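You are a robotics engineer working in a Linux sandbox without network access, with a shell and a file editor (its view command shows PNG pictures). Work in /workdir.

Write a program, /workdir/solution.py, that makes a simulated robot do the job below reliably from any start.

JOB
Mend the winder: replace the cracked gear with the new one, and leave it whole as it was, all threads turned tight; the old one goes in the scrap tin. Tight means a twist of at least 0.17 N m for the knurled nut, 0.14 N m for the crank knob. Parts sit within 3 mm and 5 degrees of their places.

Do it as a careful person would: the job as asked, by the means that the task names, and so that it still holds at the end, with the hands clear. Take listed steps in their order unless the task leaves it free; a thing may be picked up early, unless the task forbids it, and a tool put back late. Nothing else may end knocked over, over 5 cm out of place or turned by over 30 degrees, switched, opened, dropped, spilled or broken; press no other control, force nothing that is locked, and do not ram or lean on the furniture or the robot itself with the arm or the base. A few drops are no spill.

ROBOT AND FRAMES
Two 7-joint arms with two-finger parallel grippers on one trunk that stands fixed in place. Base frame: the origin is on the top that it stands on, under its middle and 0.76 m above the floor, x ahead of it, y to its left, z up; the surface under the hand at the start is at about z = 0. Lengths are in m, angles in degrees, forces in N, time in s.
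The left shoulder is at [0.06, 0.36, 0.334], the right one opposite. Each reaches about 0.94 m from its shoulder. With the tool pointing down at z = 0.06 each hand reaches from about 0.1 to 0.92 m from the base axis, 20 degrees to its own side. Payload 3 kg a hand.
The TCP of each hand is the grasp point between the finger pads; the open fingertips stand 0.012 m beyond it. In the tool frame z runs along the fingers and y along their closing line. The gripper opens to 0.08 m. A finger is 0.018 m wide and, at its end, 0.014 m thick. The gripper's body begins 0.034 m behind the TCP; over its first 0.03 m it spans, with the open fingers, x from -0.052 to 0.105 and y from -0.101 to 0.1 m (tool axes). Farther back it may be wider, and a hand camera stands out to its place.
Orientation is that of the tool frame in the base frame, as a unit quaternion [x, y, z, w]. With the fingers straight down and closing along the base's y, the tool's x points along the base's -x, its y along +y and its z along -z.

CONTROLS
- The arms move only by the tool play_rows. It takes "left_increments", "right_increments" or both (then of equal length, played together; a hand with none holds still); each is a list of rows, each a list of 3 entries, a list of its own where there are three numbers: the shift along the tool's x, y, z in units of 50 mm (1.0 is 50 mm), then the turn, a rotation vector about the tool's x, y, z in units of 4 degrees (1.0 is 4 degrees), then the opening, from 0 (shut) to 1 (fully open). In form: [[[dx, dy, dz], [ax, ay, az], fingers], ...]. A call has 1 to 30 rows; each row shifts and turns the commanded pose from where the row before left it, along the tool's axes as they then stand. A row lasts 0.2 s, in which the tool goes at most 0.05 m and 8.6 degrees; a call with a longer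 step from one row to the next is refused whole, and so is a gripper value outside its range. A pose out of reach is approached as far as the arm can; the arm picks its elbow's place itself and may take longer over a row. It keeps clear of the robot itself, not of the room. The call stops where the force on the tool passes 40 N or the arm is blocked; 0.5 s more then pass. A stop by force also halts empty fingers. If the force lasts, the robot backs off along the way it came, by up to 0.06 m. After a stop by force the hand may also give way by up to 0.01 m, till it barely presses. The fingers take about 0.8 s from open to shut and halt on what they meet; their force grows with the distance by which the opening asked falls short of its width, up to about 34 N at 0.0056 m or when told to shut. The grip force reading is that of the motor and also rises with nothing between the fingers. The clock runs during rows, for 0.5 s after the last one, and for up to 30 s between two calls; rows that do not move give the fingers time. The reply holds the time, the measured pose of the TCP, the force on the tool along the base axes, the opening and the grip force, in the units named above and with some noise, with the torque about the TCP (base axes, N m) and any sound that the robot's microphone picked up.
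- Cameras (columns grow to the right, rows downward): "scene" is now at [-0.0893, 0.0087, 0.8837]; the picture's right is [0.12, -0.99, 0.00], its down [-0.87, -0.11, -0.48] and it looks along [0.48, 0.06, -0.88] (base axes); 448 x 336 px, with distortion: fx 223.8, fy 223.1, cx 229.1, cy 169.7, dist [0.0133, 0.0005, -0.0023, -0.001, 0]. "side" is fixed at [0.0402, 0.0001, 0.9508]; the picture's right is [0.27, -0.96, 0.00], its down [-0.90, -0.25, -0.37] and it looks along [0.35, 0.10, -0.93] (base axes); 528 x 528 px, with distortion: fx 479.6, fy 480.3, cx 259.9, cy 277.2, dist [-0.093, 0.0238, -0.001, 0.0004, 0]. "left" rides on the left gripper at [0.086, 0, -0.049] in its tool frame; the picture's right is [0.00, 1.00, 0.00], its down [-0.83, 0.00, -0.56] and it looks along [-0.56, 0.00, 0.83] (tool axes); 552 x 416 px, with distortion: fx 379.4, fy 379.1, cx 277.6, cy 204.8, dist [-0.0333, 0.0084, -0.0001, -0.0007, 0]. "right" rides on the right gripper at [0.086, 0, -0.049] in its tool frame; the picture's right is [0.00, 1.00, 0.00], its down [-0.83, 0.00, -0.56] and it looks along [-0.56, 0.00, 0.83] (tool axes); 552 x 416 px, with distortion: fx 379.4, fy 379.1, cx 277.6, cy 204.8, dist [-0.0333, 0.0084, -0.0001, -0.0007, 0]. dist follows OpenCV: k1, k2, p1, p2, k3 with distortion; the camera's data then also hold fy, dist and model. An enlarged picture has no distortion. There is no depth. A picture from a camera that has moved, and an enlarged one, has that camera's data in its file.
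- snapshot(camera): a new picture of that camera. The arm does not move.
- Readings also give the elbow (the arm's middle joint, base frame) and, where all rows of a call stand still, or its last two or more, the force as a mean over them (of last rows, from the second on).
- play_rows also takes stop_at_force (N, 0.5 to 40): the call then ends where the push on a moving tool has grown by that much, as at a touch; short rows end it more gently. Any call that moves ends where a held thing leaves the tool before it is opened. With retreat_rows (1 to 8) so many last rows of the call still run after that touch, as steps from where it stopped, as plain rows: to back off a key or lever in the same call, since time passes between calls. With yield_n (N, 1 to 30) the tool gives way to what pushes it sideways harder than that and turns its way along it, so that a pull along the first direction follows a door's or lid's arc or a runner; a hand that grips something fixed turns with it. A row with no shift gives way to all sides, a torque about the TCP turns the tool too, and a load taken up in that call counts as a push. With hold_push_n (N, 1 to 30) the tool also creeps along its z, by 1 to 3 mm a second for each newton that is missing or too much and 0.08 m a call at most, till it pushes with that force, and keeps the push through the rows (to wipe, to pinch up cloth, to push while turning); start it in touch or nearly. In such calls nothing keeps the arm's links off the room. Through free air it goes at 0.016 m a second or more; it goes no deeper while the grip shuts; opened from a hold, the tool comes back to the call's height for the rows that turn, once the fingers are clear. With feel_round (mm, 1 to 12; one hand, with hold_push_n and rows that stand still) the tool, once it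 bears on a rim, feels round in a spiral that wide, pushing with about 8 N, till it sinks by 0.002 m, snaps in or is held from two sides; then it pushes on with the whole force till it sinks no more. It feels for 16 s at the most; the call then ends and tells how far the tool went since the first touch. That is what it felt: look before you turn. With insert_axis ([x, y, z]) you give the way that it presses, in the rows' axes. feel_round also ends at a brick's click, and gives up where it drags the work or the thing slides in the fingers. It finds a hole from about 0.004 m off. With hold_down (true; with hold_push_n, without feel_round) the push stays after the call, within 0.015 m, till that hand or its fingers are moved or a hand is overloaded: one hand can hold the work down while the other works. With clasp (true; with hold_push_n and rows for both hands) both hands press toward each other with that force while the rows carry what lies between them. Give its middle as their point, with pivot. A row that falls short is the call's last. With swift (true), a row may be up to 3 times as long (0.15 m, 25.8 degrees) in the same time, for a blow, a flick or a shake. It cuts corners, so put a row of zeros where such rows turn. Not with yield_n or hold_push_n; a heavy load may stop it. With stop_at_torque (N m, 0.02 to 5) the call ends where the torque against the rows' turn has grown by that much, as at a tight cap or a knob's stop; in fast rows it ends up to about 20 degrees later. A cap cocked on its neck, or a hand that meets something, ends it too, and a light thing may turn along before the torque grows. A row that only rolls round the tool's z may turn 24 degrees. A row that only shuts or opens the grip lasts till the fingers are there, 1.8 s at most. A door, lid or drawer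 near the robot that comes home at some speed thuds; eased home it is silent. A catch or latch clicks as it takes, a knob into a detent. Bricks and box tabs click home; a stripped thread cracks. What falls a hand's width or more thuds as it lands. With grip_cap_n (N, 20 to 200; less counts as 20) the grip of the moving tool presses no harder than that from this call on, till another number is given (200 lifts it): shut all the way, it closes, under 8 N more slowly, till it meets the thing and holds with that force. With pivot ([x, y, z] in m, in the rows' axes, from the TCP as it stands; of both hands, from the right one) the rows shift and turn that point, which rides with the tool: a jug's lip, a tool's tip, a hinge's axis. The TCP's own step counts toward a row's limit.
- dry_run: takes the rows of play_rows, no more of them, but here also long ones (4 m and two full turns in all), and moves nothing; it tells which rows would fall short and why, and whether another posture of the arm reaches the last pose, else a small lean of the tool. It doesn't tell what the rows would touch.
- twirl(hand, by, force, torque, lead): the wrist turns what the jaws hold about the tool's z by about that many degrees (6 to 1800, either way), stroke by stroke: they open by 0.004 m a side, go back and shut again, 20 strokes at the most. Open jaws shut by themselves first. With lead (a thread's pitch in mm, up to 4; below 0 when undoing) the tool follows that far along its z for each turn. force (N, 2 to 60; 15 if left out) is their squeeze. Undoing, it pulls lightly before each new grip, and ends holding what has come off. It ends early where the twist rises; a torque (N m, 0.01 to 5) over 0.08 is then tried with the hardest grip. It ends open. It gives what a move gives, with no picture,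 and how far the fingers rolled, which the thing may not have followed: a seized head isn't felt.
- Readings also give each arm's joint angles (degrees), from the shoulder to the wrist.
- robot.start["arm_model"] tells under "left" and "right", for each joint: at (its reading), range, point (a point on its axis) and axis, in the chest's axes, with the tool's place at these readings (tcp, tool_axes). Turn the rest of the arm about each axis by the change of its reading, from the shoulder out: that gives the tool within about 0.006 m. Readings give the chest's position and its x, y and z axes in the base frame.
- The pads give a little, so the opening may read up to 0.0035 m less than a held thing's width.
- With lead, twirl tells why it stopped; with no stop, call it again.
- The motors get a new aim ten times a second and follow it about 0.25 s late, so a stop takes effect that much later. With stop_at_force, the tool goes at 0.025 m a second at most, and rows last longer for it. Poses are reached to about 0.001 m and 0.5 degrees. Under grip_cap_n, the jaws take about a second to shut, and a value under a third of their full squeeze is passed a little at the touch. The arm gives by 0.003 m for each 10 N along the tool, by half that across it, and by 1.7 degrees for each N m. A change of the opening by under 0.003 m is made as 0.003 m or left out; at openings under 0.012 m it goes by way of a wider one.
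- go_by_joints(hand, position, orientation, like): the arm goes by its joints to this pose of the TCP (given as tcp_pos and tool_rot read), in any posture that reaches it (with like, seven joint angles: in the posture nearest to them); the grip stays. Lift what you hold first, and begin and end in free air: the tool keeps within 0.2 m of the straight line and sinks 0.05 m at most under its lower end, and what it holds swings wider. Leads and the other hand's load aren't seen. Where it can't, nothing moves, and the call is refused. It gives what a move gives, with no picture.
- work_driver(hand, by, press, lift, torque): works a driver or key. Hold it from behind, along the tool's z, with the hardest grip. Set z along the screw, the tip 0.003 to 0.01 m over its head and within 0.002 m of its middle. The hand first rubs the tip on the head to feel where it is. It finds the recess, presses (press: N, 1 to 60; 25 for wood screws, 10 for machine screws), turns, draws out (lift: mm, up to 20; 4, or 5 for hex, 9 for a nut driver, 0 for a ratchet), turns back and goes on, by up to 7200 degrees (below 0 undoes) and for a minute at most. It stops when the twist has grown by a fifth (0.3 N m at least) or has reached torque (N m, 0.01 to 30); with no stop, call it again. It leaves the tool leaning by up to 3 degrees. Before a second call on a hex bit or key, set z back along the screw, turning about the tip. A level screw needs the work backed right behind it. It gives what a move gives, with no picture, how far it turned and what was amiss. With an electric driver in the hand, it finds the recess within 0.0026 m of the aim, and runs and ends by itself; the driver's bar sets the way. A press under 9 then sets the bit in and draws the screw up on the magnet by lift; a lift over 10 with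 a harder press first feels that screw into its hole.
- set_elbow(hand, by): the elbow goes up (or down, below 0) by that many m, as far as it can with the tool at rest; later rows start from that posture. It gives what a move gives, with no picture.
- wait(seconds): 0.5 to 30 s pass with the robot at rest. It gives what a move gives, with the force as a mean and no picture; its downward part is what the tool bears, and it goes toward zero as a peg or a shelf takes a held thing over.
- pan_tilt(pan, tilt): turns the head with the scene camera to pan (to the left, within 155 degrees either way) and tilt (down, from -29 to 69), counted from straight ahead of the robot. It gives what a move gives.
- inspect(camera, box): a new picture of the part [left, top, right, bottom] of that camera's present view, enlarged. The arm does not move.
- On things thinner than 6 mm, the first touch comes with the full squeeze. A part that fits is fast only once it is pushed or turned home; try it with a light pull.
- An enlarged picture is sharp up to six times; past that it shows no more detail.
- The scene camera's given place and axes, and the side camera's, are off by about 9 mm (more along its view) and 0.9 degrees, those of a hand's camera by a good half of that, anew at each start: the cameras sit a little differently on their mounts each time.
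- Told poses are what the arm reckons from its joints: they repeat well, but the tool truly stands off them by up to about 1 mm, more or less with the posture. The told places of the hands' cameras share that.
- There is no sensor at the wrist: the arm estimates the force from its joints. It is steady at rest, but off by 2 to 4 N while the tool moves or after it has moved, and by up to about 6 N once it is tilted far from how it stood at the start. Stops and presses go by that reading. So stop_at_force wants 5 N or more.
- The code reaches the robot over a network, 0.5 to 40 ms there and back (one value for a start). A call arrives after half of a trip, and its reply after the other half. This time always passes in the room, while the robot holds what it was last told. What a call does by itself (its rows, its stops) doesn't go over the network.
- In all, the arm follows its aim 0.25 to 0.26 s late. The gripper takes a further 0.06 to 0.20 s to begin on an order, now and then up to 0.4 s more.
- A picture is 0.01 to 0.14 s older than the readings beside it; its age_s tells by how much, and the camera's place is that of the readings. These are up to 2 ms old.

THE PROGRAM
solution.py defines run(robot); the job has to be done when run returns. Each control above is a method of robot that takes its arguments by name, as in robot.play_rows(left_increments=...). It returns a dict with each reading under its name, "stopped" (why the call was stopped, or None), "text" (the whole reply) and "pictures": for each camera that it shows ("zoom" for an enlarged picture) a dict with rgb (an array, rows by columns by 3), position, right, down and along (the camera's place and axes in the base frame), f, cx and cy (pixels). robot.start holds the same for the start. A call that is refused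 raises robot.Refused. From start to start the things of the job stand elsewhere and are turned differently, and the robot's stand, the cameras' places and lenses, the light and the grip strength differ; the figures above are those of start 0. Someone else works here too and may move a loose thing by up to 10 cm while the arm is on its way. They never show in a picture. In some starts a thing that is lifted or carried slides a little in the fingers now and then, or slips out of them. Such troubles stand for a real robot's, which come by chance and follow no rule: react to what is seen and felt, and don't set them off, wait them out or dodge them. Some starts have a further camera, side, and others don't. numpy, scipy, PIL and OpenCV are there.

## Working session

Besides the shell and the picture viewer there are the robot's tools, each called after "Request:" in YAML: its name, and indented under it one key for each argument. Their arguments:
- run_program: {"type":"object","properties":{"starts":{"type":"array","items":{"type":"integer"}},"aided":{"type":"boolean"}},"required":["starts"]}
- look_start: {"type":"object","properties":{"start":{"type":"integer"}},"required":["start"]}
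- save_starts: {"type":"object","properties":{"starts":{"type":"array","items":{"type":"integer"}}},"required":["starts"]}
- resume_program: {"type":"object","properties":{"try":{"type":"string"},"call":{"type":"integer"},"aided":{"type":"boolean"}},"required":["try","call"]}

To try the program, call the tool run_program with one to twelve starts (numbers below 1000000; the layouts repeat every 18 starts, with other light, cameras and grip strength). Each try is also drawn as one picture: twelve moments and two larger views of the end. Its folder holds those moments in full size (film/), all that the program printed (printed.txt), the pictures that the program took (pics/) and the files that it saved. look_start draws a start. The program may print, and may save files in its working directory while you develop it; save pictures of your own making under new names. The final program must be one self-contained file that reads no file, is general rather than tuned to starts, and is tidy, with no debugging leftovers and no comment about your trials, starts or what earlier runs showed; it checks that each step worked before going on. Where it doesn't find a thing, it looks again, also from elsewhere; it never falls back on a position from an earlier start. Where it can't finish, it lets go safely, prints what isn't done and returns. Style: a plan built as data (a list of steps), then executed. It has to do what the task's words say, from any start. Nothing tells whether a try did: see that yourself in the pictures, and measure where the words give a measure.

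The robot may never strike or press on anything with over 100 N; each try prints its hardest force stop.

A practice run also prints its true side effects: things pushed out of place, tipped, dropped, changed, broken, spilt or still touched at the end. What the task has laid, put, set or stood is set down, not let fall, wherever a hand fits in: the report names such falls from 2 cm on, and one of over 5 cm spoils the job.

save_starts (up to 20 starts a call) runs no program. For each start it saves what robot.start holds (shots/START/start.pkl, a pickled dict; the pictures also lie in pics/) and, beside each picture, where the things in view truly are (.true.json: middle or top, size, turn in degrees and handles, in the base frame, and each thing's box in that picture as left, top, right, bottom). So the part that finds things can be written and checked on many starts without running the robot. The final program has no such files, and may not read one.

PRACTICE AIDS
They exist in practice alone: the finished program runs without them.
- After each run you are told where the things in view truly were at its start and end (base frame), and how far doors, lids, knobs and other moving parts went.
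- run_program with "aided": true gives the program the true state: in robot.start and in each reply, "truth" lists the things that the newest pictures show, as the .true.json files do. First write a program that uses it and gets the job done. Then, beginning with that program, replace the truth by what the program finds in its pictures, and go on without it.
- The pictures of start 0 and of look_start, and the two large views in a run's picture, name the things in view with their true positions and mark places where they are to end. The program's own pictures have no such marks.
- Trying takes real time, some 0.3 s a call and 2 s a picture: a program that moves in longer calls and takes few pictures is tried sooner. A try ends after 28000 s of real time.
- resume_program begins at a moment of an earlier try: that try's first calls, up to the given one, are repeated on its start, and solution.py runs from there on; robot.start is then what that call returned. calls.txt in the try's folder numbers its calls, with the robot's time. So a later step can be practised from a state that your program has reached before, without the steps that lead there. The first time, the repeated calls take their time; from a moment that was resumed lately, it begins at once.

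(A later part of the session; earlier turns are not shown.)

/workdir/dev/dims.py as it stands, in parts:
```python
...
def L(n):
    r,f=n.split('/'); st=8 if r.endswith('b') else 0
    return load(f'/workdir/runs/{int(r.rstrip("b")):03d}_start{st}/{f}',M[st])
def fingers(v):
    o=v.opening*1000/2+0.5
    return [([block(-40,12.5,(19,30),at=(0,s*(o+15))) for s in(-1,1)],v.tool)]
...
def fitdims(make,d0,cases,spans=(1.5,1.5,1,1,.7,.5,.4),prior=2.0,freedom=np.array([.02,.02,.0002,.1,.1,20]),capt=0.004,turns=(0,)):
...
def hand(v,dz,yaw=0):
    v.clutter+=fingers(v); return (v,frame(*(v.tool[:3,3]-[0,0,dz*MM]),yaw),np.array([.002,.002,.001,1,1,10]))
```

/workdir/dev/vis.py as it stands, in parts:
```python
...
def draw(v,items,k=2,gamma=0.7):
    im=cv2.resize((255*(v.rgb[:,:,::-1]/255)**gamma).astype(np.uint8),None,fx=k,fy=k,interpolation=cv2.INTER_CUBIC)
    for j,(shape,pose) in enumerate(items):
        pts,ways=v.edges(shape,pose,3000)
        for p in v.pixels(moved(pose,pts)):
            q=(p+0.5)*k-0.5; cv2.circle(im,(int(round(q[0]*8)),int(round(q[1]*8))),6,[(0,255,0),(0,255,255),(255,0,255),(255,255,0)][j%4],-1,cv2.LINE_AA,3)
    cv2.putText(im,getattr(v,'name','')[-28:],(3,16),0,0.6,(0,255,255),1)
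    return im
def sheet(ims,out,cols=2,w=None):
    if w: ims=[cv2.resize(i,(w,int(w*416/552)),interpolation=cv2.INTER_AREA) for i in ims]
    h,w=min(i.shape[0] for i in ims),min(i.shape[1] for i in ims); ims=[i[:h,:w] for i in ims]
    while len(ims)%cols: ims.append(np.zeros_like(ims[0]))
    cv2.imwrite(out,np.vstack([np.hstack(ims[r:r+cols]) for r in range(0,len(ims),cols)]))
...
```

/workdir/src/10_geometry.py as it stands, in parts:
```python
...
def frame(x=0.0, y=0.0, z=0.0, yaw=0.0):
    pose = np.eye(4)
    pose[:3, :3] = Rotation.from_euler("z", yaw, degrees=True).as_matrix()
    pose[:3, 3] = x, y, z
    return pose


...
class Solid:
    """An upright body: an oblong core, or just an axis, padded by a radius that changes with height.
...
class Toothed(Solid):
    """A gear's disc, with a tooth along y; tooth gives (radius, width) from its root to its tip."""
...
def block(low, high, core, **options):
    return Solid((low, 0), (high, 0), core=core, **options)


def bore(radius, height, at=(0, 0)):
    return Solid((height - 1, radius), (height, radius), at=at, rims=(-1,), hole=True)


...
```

View /workdir/v/a.png

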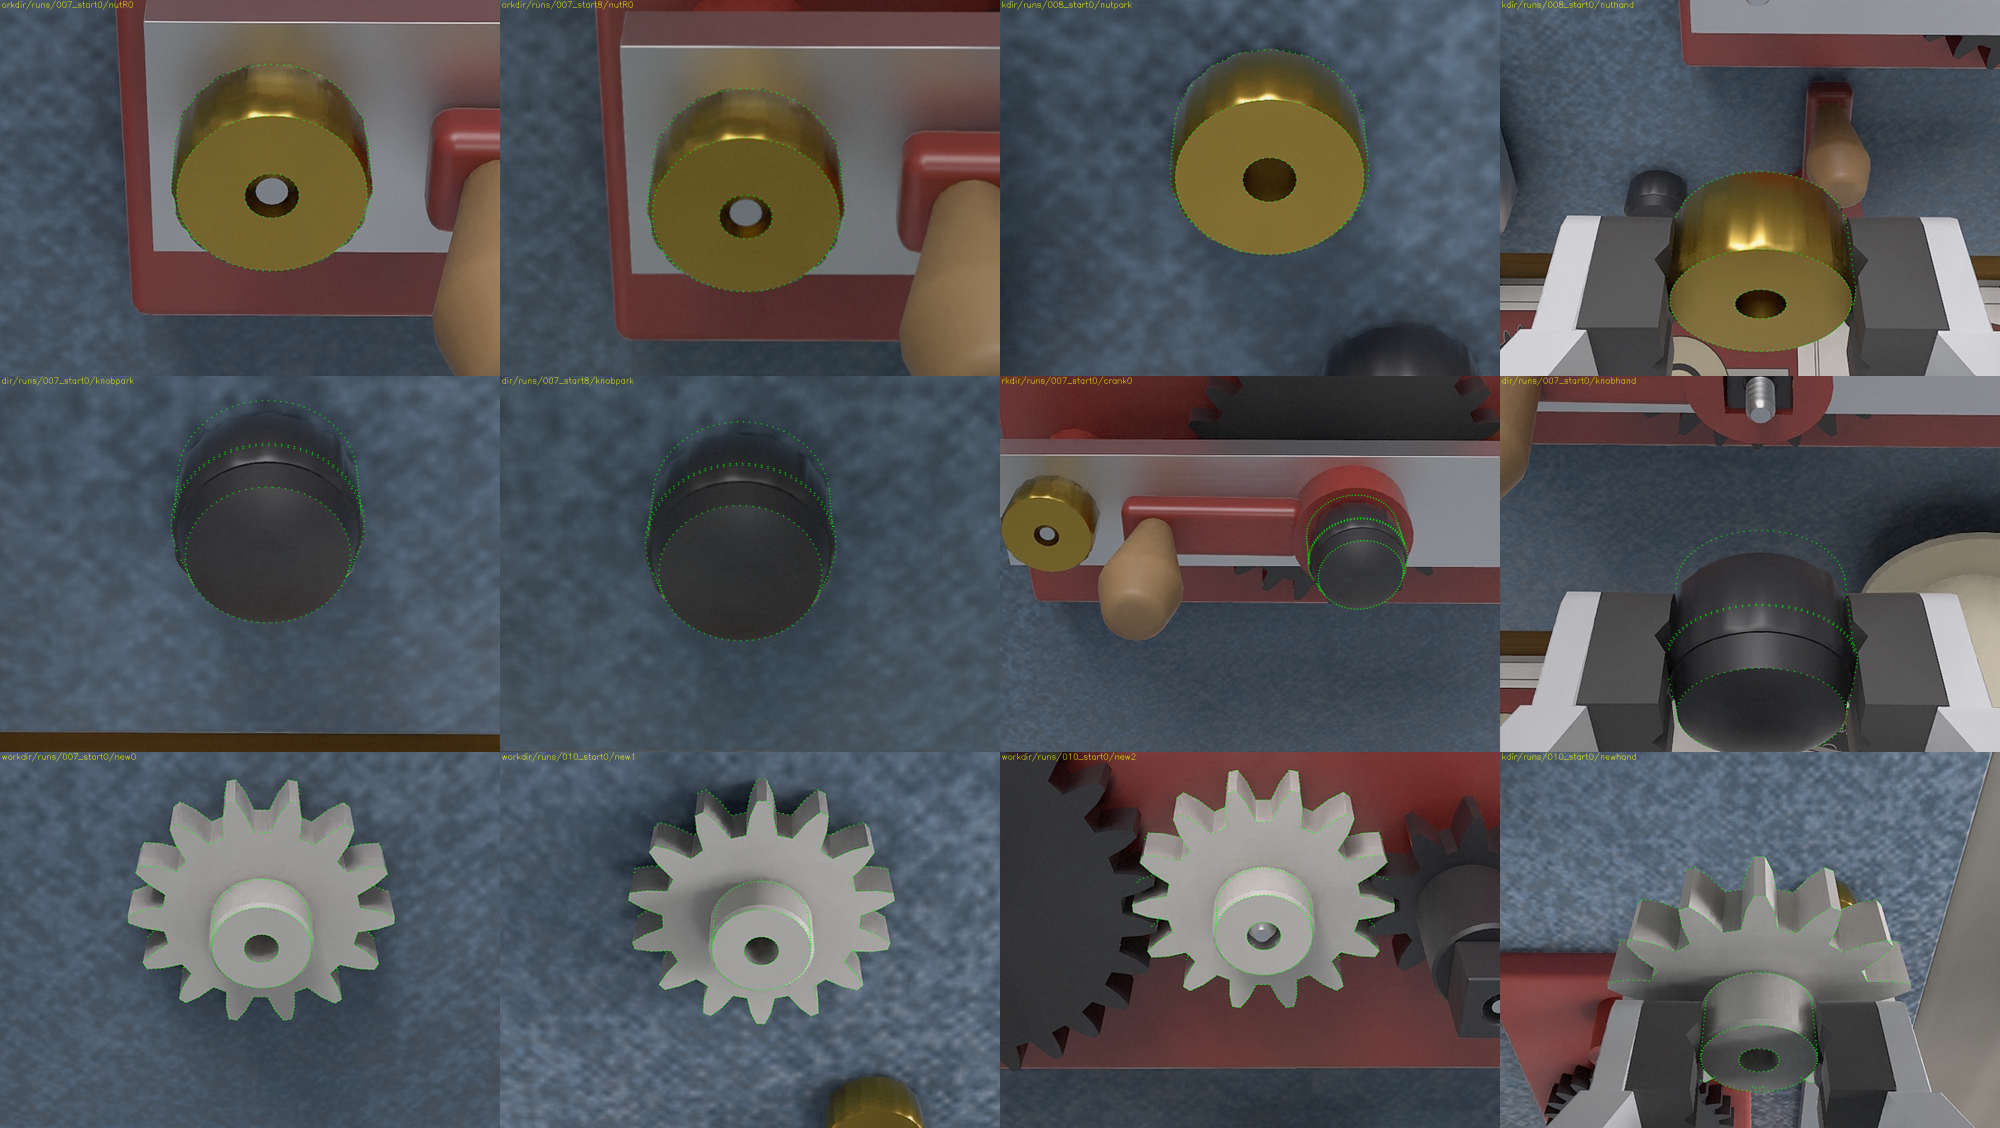

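```bash
cd /workdir; cat > dev/t3.py <<'E'
exec(open('/workdir/dev/dims.py').read())
ims=[]
knob=lambda r,r0,r1,h1,rt,h:[Solid((0,r0),(1.2,r),(h1-1.2,r),(h1,r1),(h,rt),rims=(-1,-2))]
ims+=fitdims(knob,dict(r=12.5,r0=12,r1=11.9,h1=13.5,rt=10.3,h=18),[(L('7/knobpark'),w(135,-170,0)),(L('7b/knobpark'),frame(.305+.135,.13-.17,.008)),(L('7/crank0'),w(0,-50,62.5)),hand(L('7/knobhand'),14)])
def crank(r,h,sq,aw,a0,a1,al,hv,r0,z1,r1,z2,r2,z3,r3):
    return [Solid((0,r),(h,r),rims=(-1,)),Solid((a0,0.5),(a0+2,2.5),(a1-2,2.5),(a1,0.5),core=(aw-5,al-5-12),at=(0,-(al+12)/2)),block(h-1,h,(sq,sq),rims=(-1,),hole=True),
      Solid((a1,r0),(z1,r1),(z2,r2),(z3-1.5,r3),(z3,r3-1.7),at=(0,-hv))]
a=L('7/crank0'); a.clutter=[(knob(12.5,12,11.9,13.5,10.3,18),w(0,-50,62.5))]
b=L('7/cal9'); b.clutter=a.clutter; c=L('7/cal2'); c.clutter=a.clutter
fr=np.array([.02,.02,.0004,2,2,10])
ims+=fitdims(crank,dict(r=15.5,h=14,sq=15,aw=16,a0=3,a1=12,al=63.5,hv=55,r0=5,z1=30,r1=9.5,z2=38,r2=10,z3=48,r3=7.5),[(a,w(0,-50,48.5),fr),(L('7/crank1'),w(0,-50,48.5),fr),(L('8/crankpark'),w(135,-105,0,-90),fr),hand(L('8/crankhand'),16,-90),(b,w(0,-50,48.5),fr),(c,w(0,-50,48.5),fr)],spans=(2,2,2,1.5,1.5,1,1,.7,.5))
def cone(rf,f0,f1,r0,r1,h,rt):
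    return [Solid((0,14),(f0,14),flanks=False),Solid((f0,rf),(f1,rf),rims=(-1,)),Solid((f1,r0),(h-2.5,r1),(h,rt))]
ims+=fitdims(cone,dict(rf=40,f0=12,f1=15,r0=21,r1=17,h=95,rt=14.5),[(L('7/cone0'),w(0,64.3,48.7)),(L('7/cal1'),w(0,64.3,48.7)),(L('7/cal9'),w(0,64.3,48.7)),hand(L('7/conehand'),78),(L('7/cal6'),w(0,64.3,48.7)),(L('7/cal4'),w(0,64.3,48.7))],spans=(2.5,2,2,1.5,1.5,1,1,.7,.5),capt=0.002)
sheet(ims,'v/a.png',4,500)
E
sed -i 's/\[(0,255,0),(0,255,255),(255,0,255),(255,255,0)\]\[j%4\],-1/[(0,255,0),(0,255,255),(255,0,255),(255,255,0)][j%4],-1/; s/int(round(q\[1\]\*8))),6,/int(round(q[1]*8))),11,/' dev/vis.py; time python3 dev/t3.py
```

```text
{'r': 12.39, 'r0': 12.22, 'r1': 11.88, 'h1': 11.83, 'rt': 10.51, 'h': 15.72}
    ns/007_start0/knobpark xyz [490.69   9.07   8.33] yaw -0.60 lean 0.02 sup 0.94
    ns/007_start8/knobpark xyz [441.33 -40.79   8.02] yaw 2.77 lean 0.01 sup 0.90
    runs/007_start0/crank0 xyz [355.05 129.21  70.73] yaw 6.85 lean 0.02 sup 0.91
    ns/007_start0/knobhand xyz [355.44 128.76 126.58] yaw 1.59 lean 0.20 sup 0.96
{'r': 16.04, 'h': 12.66, 'sq': 14.95, 'aw': 15.61, 'a0': 1.85, 'a1': 11.03, 'al': 61.93, 'hv': 53.29, 'r0': 4.93, 'z1': 30.37, 'r1': 9.27, 'z2': 36.33, 'r2': 10.41, 'z3': 48.02, 'r3': 7.49}
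    runs/007_start0/crank0 xyz [355.37 129.29  56.94] yaw 0.00 lean 1.15 sup 0.98
    runs/007_start0/crank1 xyz [355.36 129.23  57.33] yaw 1.64 lean 3.21 sup 0.99
    s/008_start0/crankpark xyz [491.35  74.9    8.18] yaw -89.30 lean 2.21 sup 0.99
    s/008_start0/crankhand xyz [356.08 128.1  124.92] yaw -89.86 lean 2.62 sup 0.99
    r/runs/007_start0/cal9 xyz [354.6  130.5   56.48] yaw -0.41 lean 1.17 sup 0.97
    r/runs/007_start0/cal2 xyz [355.45 129.78  56.53] yaw -0.08 lean 1.19 sup 0.96
{'rf': 40.53, 'f0': 17.07, 'f1': 17.77, 'r0': 20.84, 'r1': 17.16, 'h': 95.69, 'rt': 14.71}
    /runs/007_start0/cone0 xyz [355.53 243.37  57.18] yaw -8.07 lean 0.06 sup 0.92
    r/runs/007_start0/cal1 xyz [354.85 243.42  56.93] yaw -22.62 lean 0.08 sup 0.99
    r/runs/007_start0/cal9 xyz [354.72 241.65  57.02] yaw -18.03 lean 0.13 sup 0.72
    ns/007_start0/conehand xyz [355.82 243.63 112.45] yaw -3.26 lean 1.32 sup 0.90
    r/runs/007_start0/cal6 xyz [354.65 243.27  56.94] yaw -24.23 lean 0.13 sup 0.92
    r/runs/007_start0/cal4 xyz [354.78 243.35  57.  ] yaw -25.21 lean 0.15 sup 0.91
real	0m4.113s
user	0m6.141s
sys	0m0.157s
```

View /workdir/v/a.png

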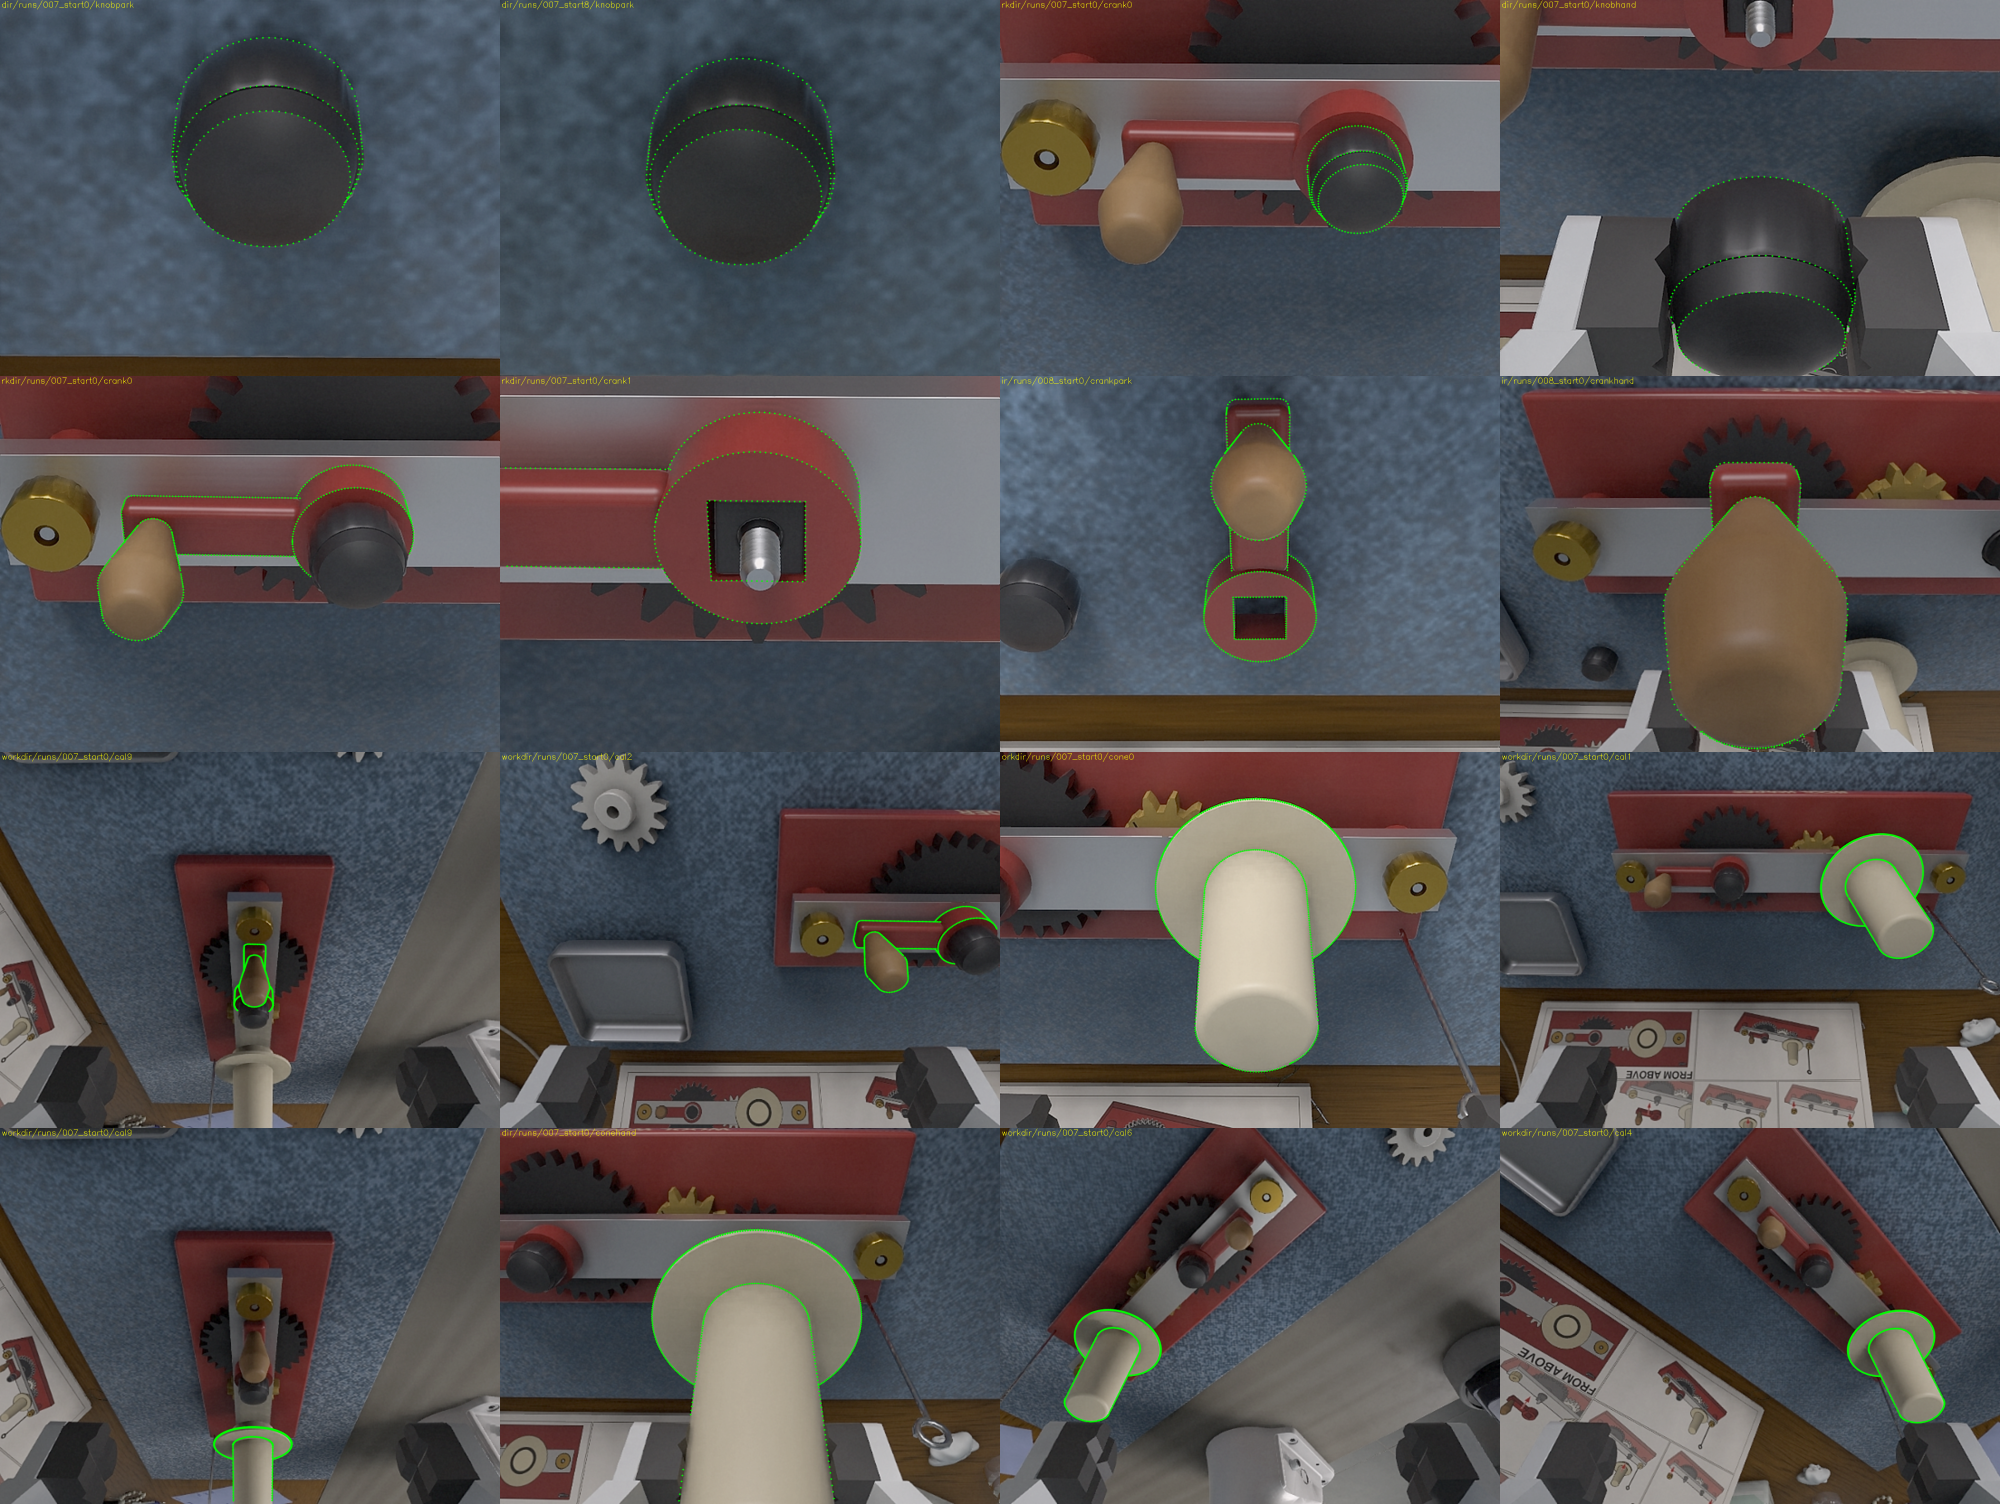

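```bash
cd /workdir; cat > dev/t4.py <<'E'
exec(open('/workdir/dev/dims.py').read())
ims=[]
PL=[block(0,10,(36,296))]
def cl(n,plate=True,fing=False):
    v=L(n); v.clutter=[(PL,w(0,0,38))] if plate else []
    v.clutter+=fingers(v); return v
def large(t,r0,w0,r1,w1,r2,w2,rh,hh,sq,h):
    return [Toothed(26,t,(r0,w0),(r1,w1),(r2,w2),rims=(0,-1)),Solid((t,rh),(hh,rh),rims=(-1,)),Solid((hh,.3),(h,.3),core=(sq-.6,sq-.6),rims=(-1,))]
ims+=fitdims(large,dict(t=10,r0=42,w0=6.5,r1=46.2,w1=4.5,r2=49.2,w2=2,rh=10,hh=32,sq=14,h=45),[(cl('10/gears0',0),w(0,-50,16,6.9)),(cl('8/stud0'),w(0,-50,16,0)),(cl('10/platepark',0),w(0,-50,16,6.9)),(cl('10/pin0',0),w(0,-50,16,6.9))],capt=0.002,turns=(-7,-3.5,0,3.5))
def small(t,r0,w0,r1,w1,r2,w2,rh,hh,sq,h,b):
    return [Toothed(10,t,(r0,w0),(r1,w1),(r2,w2),rims=(0,-1)),Solid((t,rh),(hh,rh),rims=(-1,)),Solid((hh,.3),(h,.3),core=(sq-.6,sq-.6),rims=(-1,)),bore(b,h)]
ims+=fitdims(small,dict(t=10,r0=13.6,w0=5.5,r1=17.6,w1=4.5,r2=20.6,w2=2,rh=10,hh=32,sq=14,h=45,b=3.4),[(cl('10/gears0',0),w(0,64.3,16,18)),(cl('7/stub0'),w(0,64.3,16,0)),(cl('10/pin1',0),w(0,64.3,16,18)),(cl('10/pin0',0),w(0,64.3,16,18))],capt=0.002,turns=(-18,-9,0,9))
def tin(a,c,h,c0): return [Solid((0,c0),(h-1,c),(h,c-.5),core=(a-2*c,a-2*c))]
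ims+=fitdims(tin,dict(a=100,c=10,h=22,c0=9),[(cl('7/tin0',0),w(90,-275,0)),(cl('10/tin1',0),w(90,-279,0)),(cl('7/cal8',0),w(90,-275,0)),(cl('7/cal2',0),w(90,-275,0))],spans=(2.5,2,2,1.5,1.5,1,1,.7,.5))
def base(a,b,c,bev,pr,sv,sh,st,sc,ph,ih,iv):
    stud=lambda v,lo,hi:Solid((lo,3),(hi-sc,3),(hi,st),at=(0,v),rims=(-1,))
    return [Solid((0,c-bev),(bev,c),(16-bev,c),(16,c-bev),core=(a-2*c,b-2*c)),Solid((16,pr),(38,pr),at=(0,sv),rims=(-1,)),Solid((16,pr),(38,pr),at=(0,-sv),rims=(-1,)),stud(sv,38,sh),stud(-sv,38,sh),stud(-50,61,ph),stud(iv,16,ih)]
G=[([Solid((0,48),(10,48)),Solid((10,10),(45,10))],w(0,-50,16)),([Solid((0,20),(10,20)),Solid((10,10),(45,10))],w(0,64.3,16))]
def cg(n,p,idl=True):
    v=cl(n,p); v.clutter+=G+([([Solid((0,27),(10,27)),Solid((10,10),(21,10))],w(0,21.4,16))] if idl else []); return (v,w(0,0,0),np.array([.002,.002,.0002,.05,.05,.1]))
ims+=fitdims(base,dict(a=112,b=310,c=3,bev=1.5,pr=9,sv=132,sh=59,st=1.8,sc=1.3,ph=71,ih=35,iv=21.4),[cg('9/plate0',1),cg('10/platepark',0),cg('8/stud1',1),cg('9/stud2',1),cg('10/gears0',0),cg('10/pin0',0,0),cg('10/pin1',0,0),cg('8/stud0',1)],capt=0.001,spans=(2,2,1.5,1.5,1,1,.7,.5))
def plate(a,b,t,rb,rs,v1,v2,sv): return [block(0,t,(a,b),rims=(0,-1)),bore(rb,t,(0,v1)),bore(rb,t,(0,v2)),bore(rs,t,(0,sv)),bore(rs,t,(0,-sv))]
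fitdims(plate,dict(a=36,b=296,t=10,rb=11,rs=3.75,v1=-50,v2=64.3,sv=132),[(cl('10/platepark',0),w(-105,0,0)),(cl('9/plate0',0),w(0,0,38)),(cl('8/stud1',0),w(0,0,38),np.array([.002,.002,.0002,.05,.05,.1])),(cl('9/stud2',0),w(0,0,38),np.array([.002,.002,.0002,.05,.05,.1])),hand(L('9/platehand'),13.5),hand(L('10/platehand2'),13.5)],capt=0.002)
sheet(ims,'v/a.png',4,490)
E
time python3 dev/t4.py
```

```text
{'t': 10.0, 'r0': 41.45, 'w0': 6.1, 'r1': 45.64, 'w1': 4.4, 'r2': 48.7, 'w2': 1.84, 'rh': 10.48, 'hh': 32.51, 'sq': 13.86, 'h': 44.88}
    runs/010_start0/gears0 xyz [355.02 129.09  24.28] yaw 7.12 lean 0.05 sup 0.78
    /runs/008_start0/stud0 xyz [354.99 129.49  24.35] yaw -0.41 lean 0.02 sup 0.73
    s/010_start0/platepark xyz [354.3  129.14  24.25] yaw 7.13 lean 0.01 sup 0.80
    r/runs/010_start0/pin0 xyz [355.18 129.11  24.35] yaw 7.14 lean 0.01 sup 0.97
{'t': 10.0, 'r0': 13.7, 'w0': 6.18, 'r1': 17.73, 'w1': 4.43, 'r2': 20.76, 'w2': 1.86, 'rh': 10.49, 'hh': 32.33, 'sq': 14.05, 'h': 44.73, 'b': 3.39}
    runs/010_start0/gears0 xyz [354.98 243.22  24.31] yaw 18.02 lean 0.02 sup 0.75
    /runs/007_start0/stub0 xyz [354.95 243.44  24.33] yaw 0.12 lean 0.01 sup 0.95
    r/runs/010_start0/pin1 xyz [354.61 243.66  24.22] yaw 17.89 lean 0.04 sup 0.92
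    r/runs/010_start0/pin0 xyz [355.22 243.26  24.32] yaw 17.93 lean 0.00 sup 0.78
{'a': 102.65, 'c': 12.04, 'h': 17.71, 'c0': 11.24}
    r/runs/007_start0/tin0 xyz [447.61 -95.56   8.68] yaw -0.02 lean 0.02 sup 0.91
    r/runs/010_start0/tin1 xyz [448.05 -99.53   8.6 ] yaw 0.32 lean 0.05 sup 0.92
    r/runs/007_start0/cal8 xyz [ 445.6  -100.24    8.21] yaw 0.32 lean 0.01 sup 0.79
    r/runs/007_start0/cal2 xyz [448.19 -97.93   7.92] yaw 0.01 lean 0.14 sup 0.74
{'a': 115.46, 'b': 310.47, 'c': 3.74, 'bev': 3.18, 'pr': 9.87, 'sv': 132.19, 'sh': 58.22, 'st': 2.0, 'sc': 1.75, 'ph': 71.12, 'ih': 34.94, 'iv': 21.41}
    runs/009_start0/plate0 xyz [354.27 179.2    8.54] yaw 0.08 lean 0.03 sup 0.73
    s/010_start0/platepark xyz [354.51 179.14   8.3 ] yaw 0.01 lean 0.02 sup 0.58
    /runs/008_start0/stud1 xyz [355.65 179.     8.3 ] yaw 0.01 lean 0.00 sup 1.00
    /runs/009_start0/stud2 xyz [355.86 179.2    8.34] yaw 0.03 lean 0.02 sup 1.00
    runs/010_start0/gears0 xyz [356.31 178.66   8.07] yaw -0.03 lean 0.02 sup 0.75
    r/runs/010_start0/pin0 xyz [356.2  178.86   8.31] yaw 0.03 lean 0.01 sup 0.89
    r/runs/010_start0/pin1 xyz [354.48 180.05   8.25] yaw -0.06 lean 0.01 sup 0.91
    /runs/008_start0/stud0 xyz [355.62 179.21   8.28] yaw 0.01 lean 0.02 sup 0.99
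{'a': 36.11, 'b': 296.08, 't': 9.83, 'rb': 11.27, 'rs': 3.73, 'v1': -50.02, 'v2': 64.01, 'sv': 132.01}
    s/010_start0/platepark xyz [249.96 179.49   8.34] yaw -0.02 lean 0.00 sup 1.00
    runs/009_start0/plate0 xyz [353.5  178.67  46.27] yaw 0.05 lean 0.04 sup 0.96
    /runs/008_start0/stud1 xyz [355.01 178.83  46.24] yaw 0.02 lean 0.01 sup 0.97
    /runs/009_start0/stud2 xyz [354.41 178.96  46.3 ] yaw 0.02 lean 0.00 sup 0.98
    s/009_start0/platehand xyz [354.8  178.78  91.47] yaw 0.04 lean 0.13 sup 1.00
    /010_start0/platehand2 xyz [355.52 179.91  97.65] yaw 0.01 lean 0.23 sup 0.98
real	0m6.722s
user	0m10.411s
sys	0m0.279s
```

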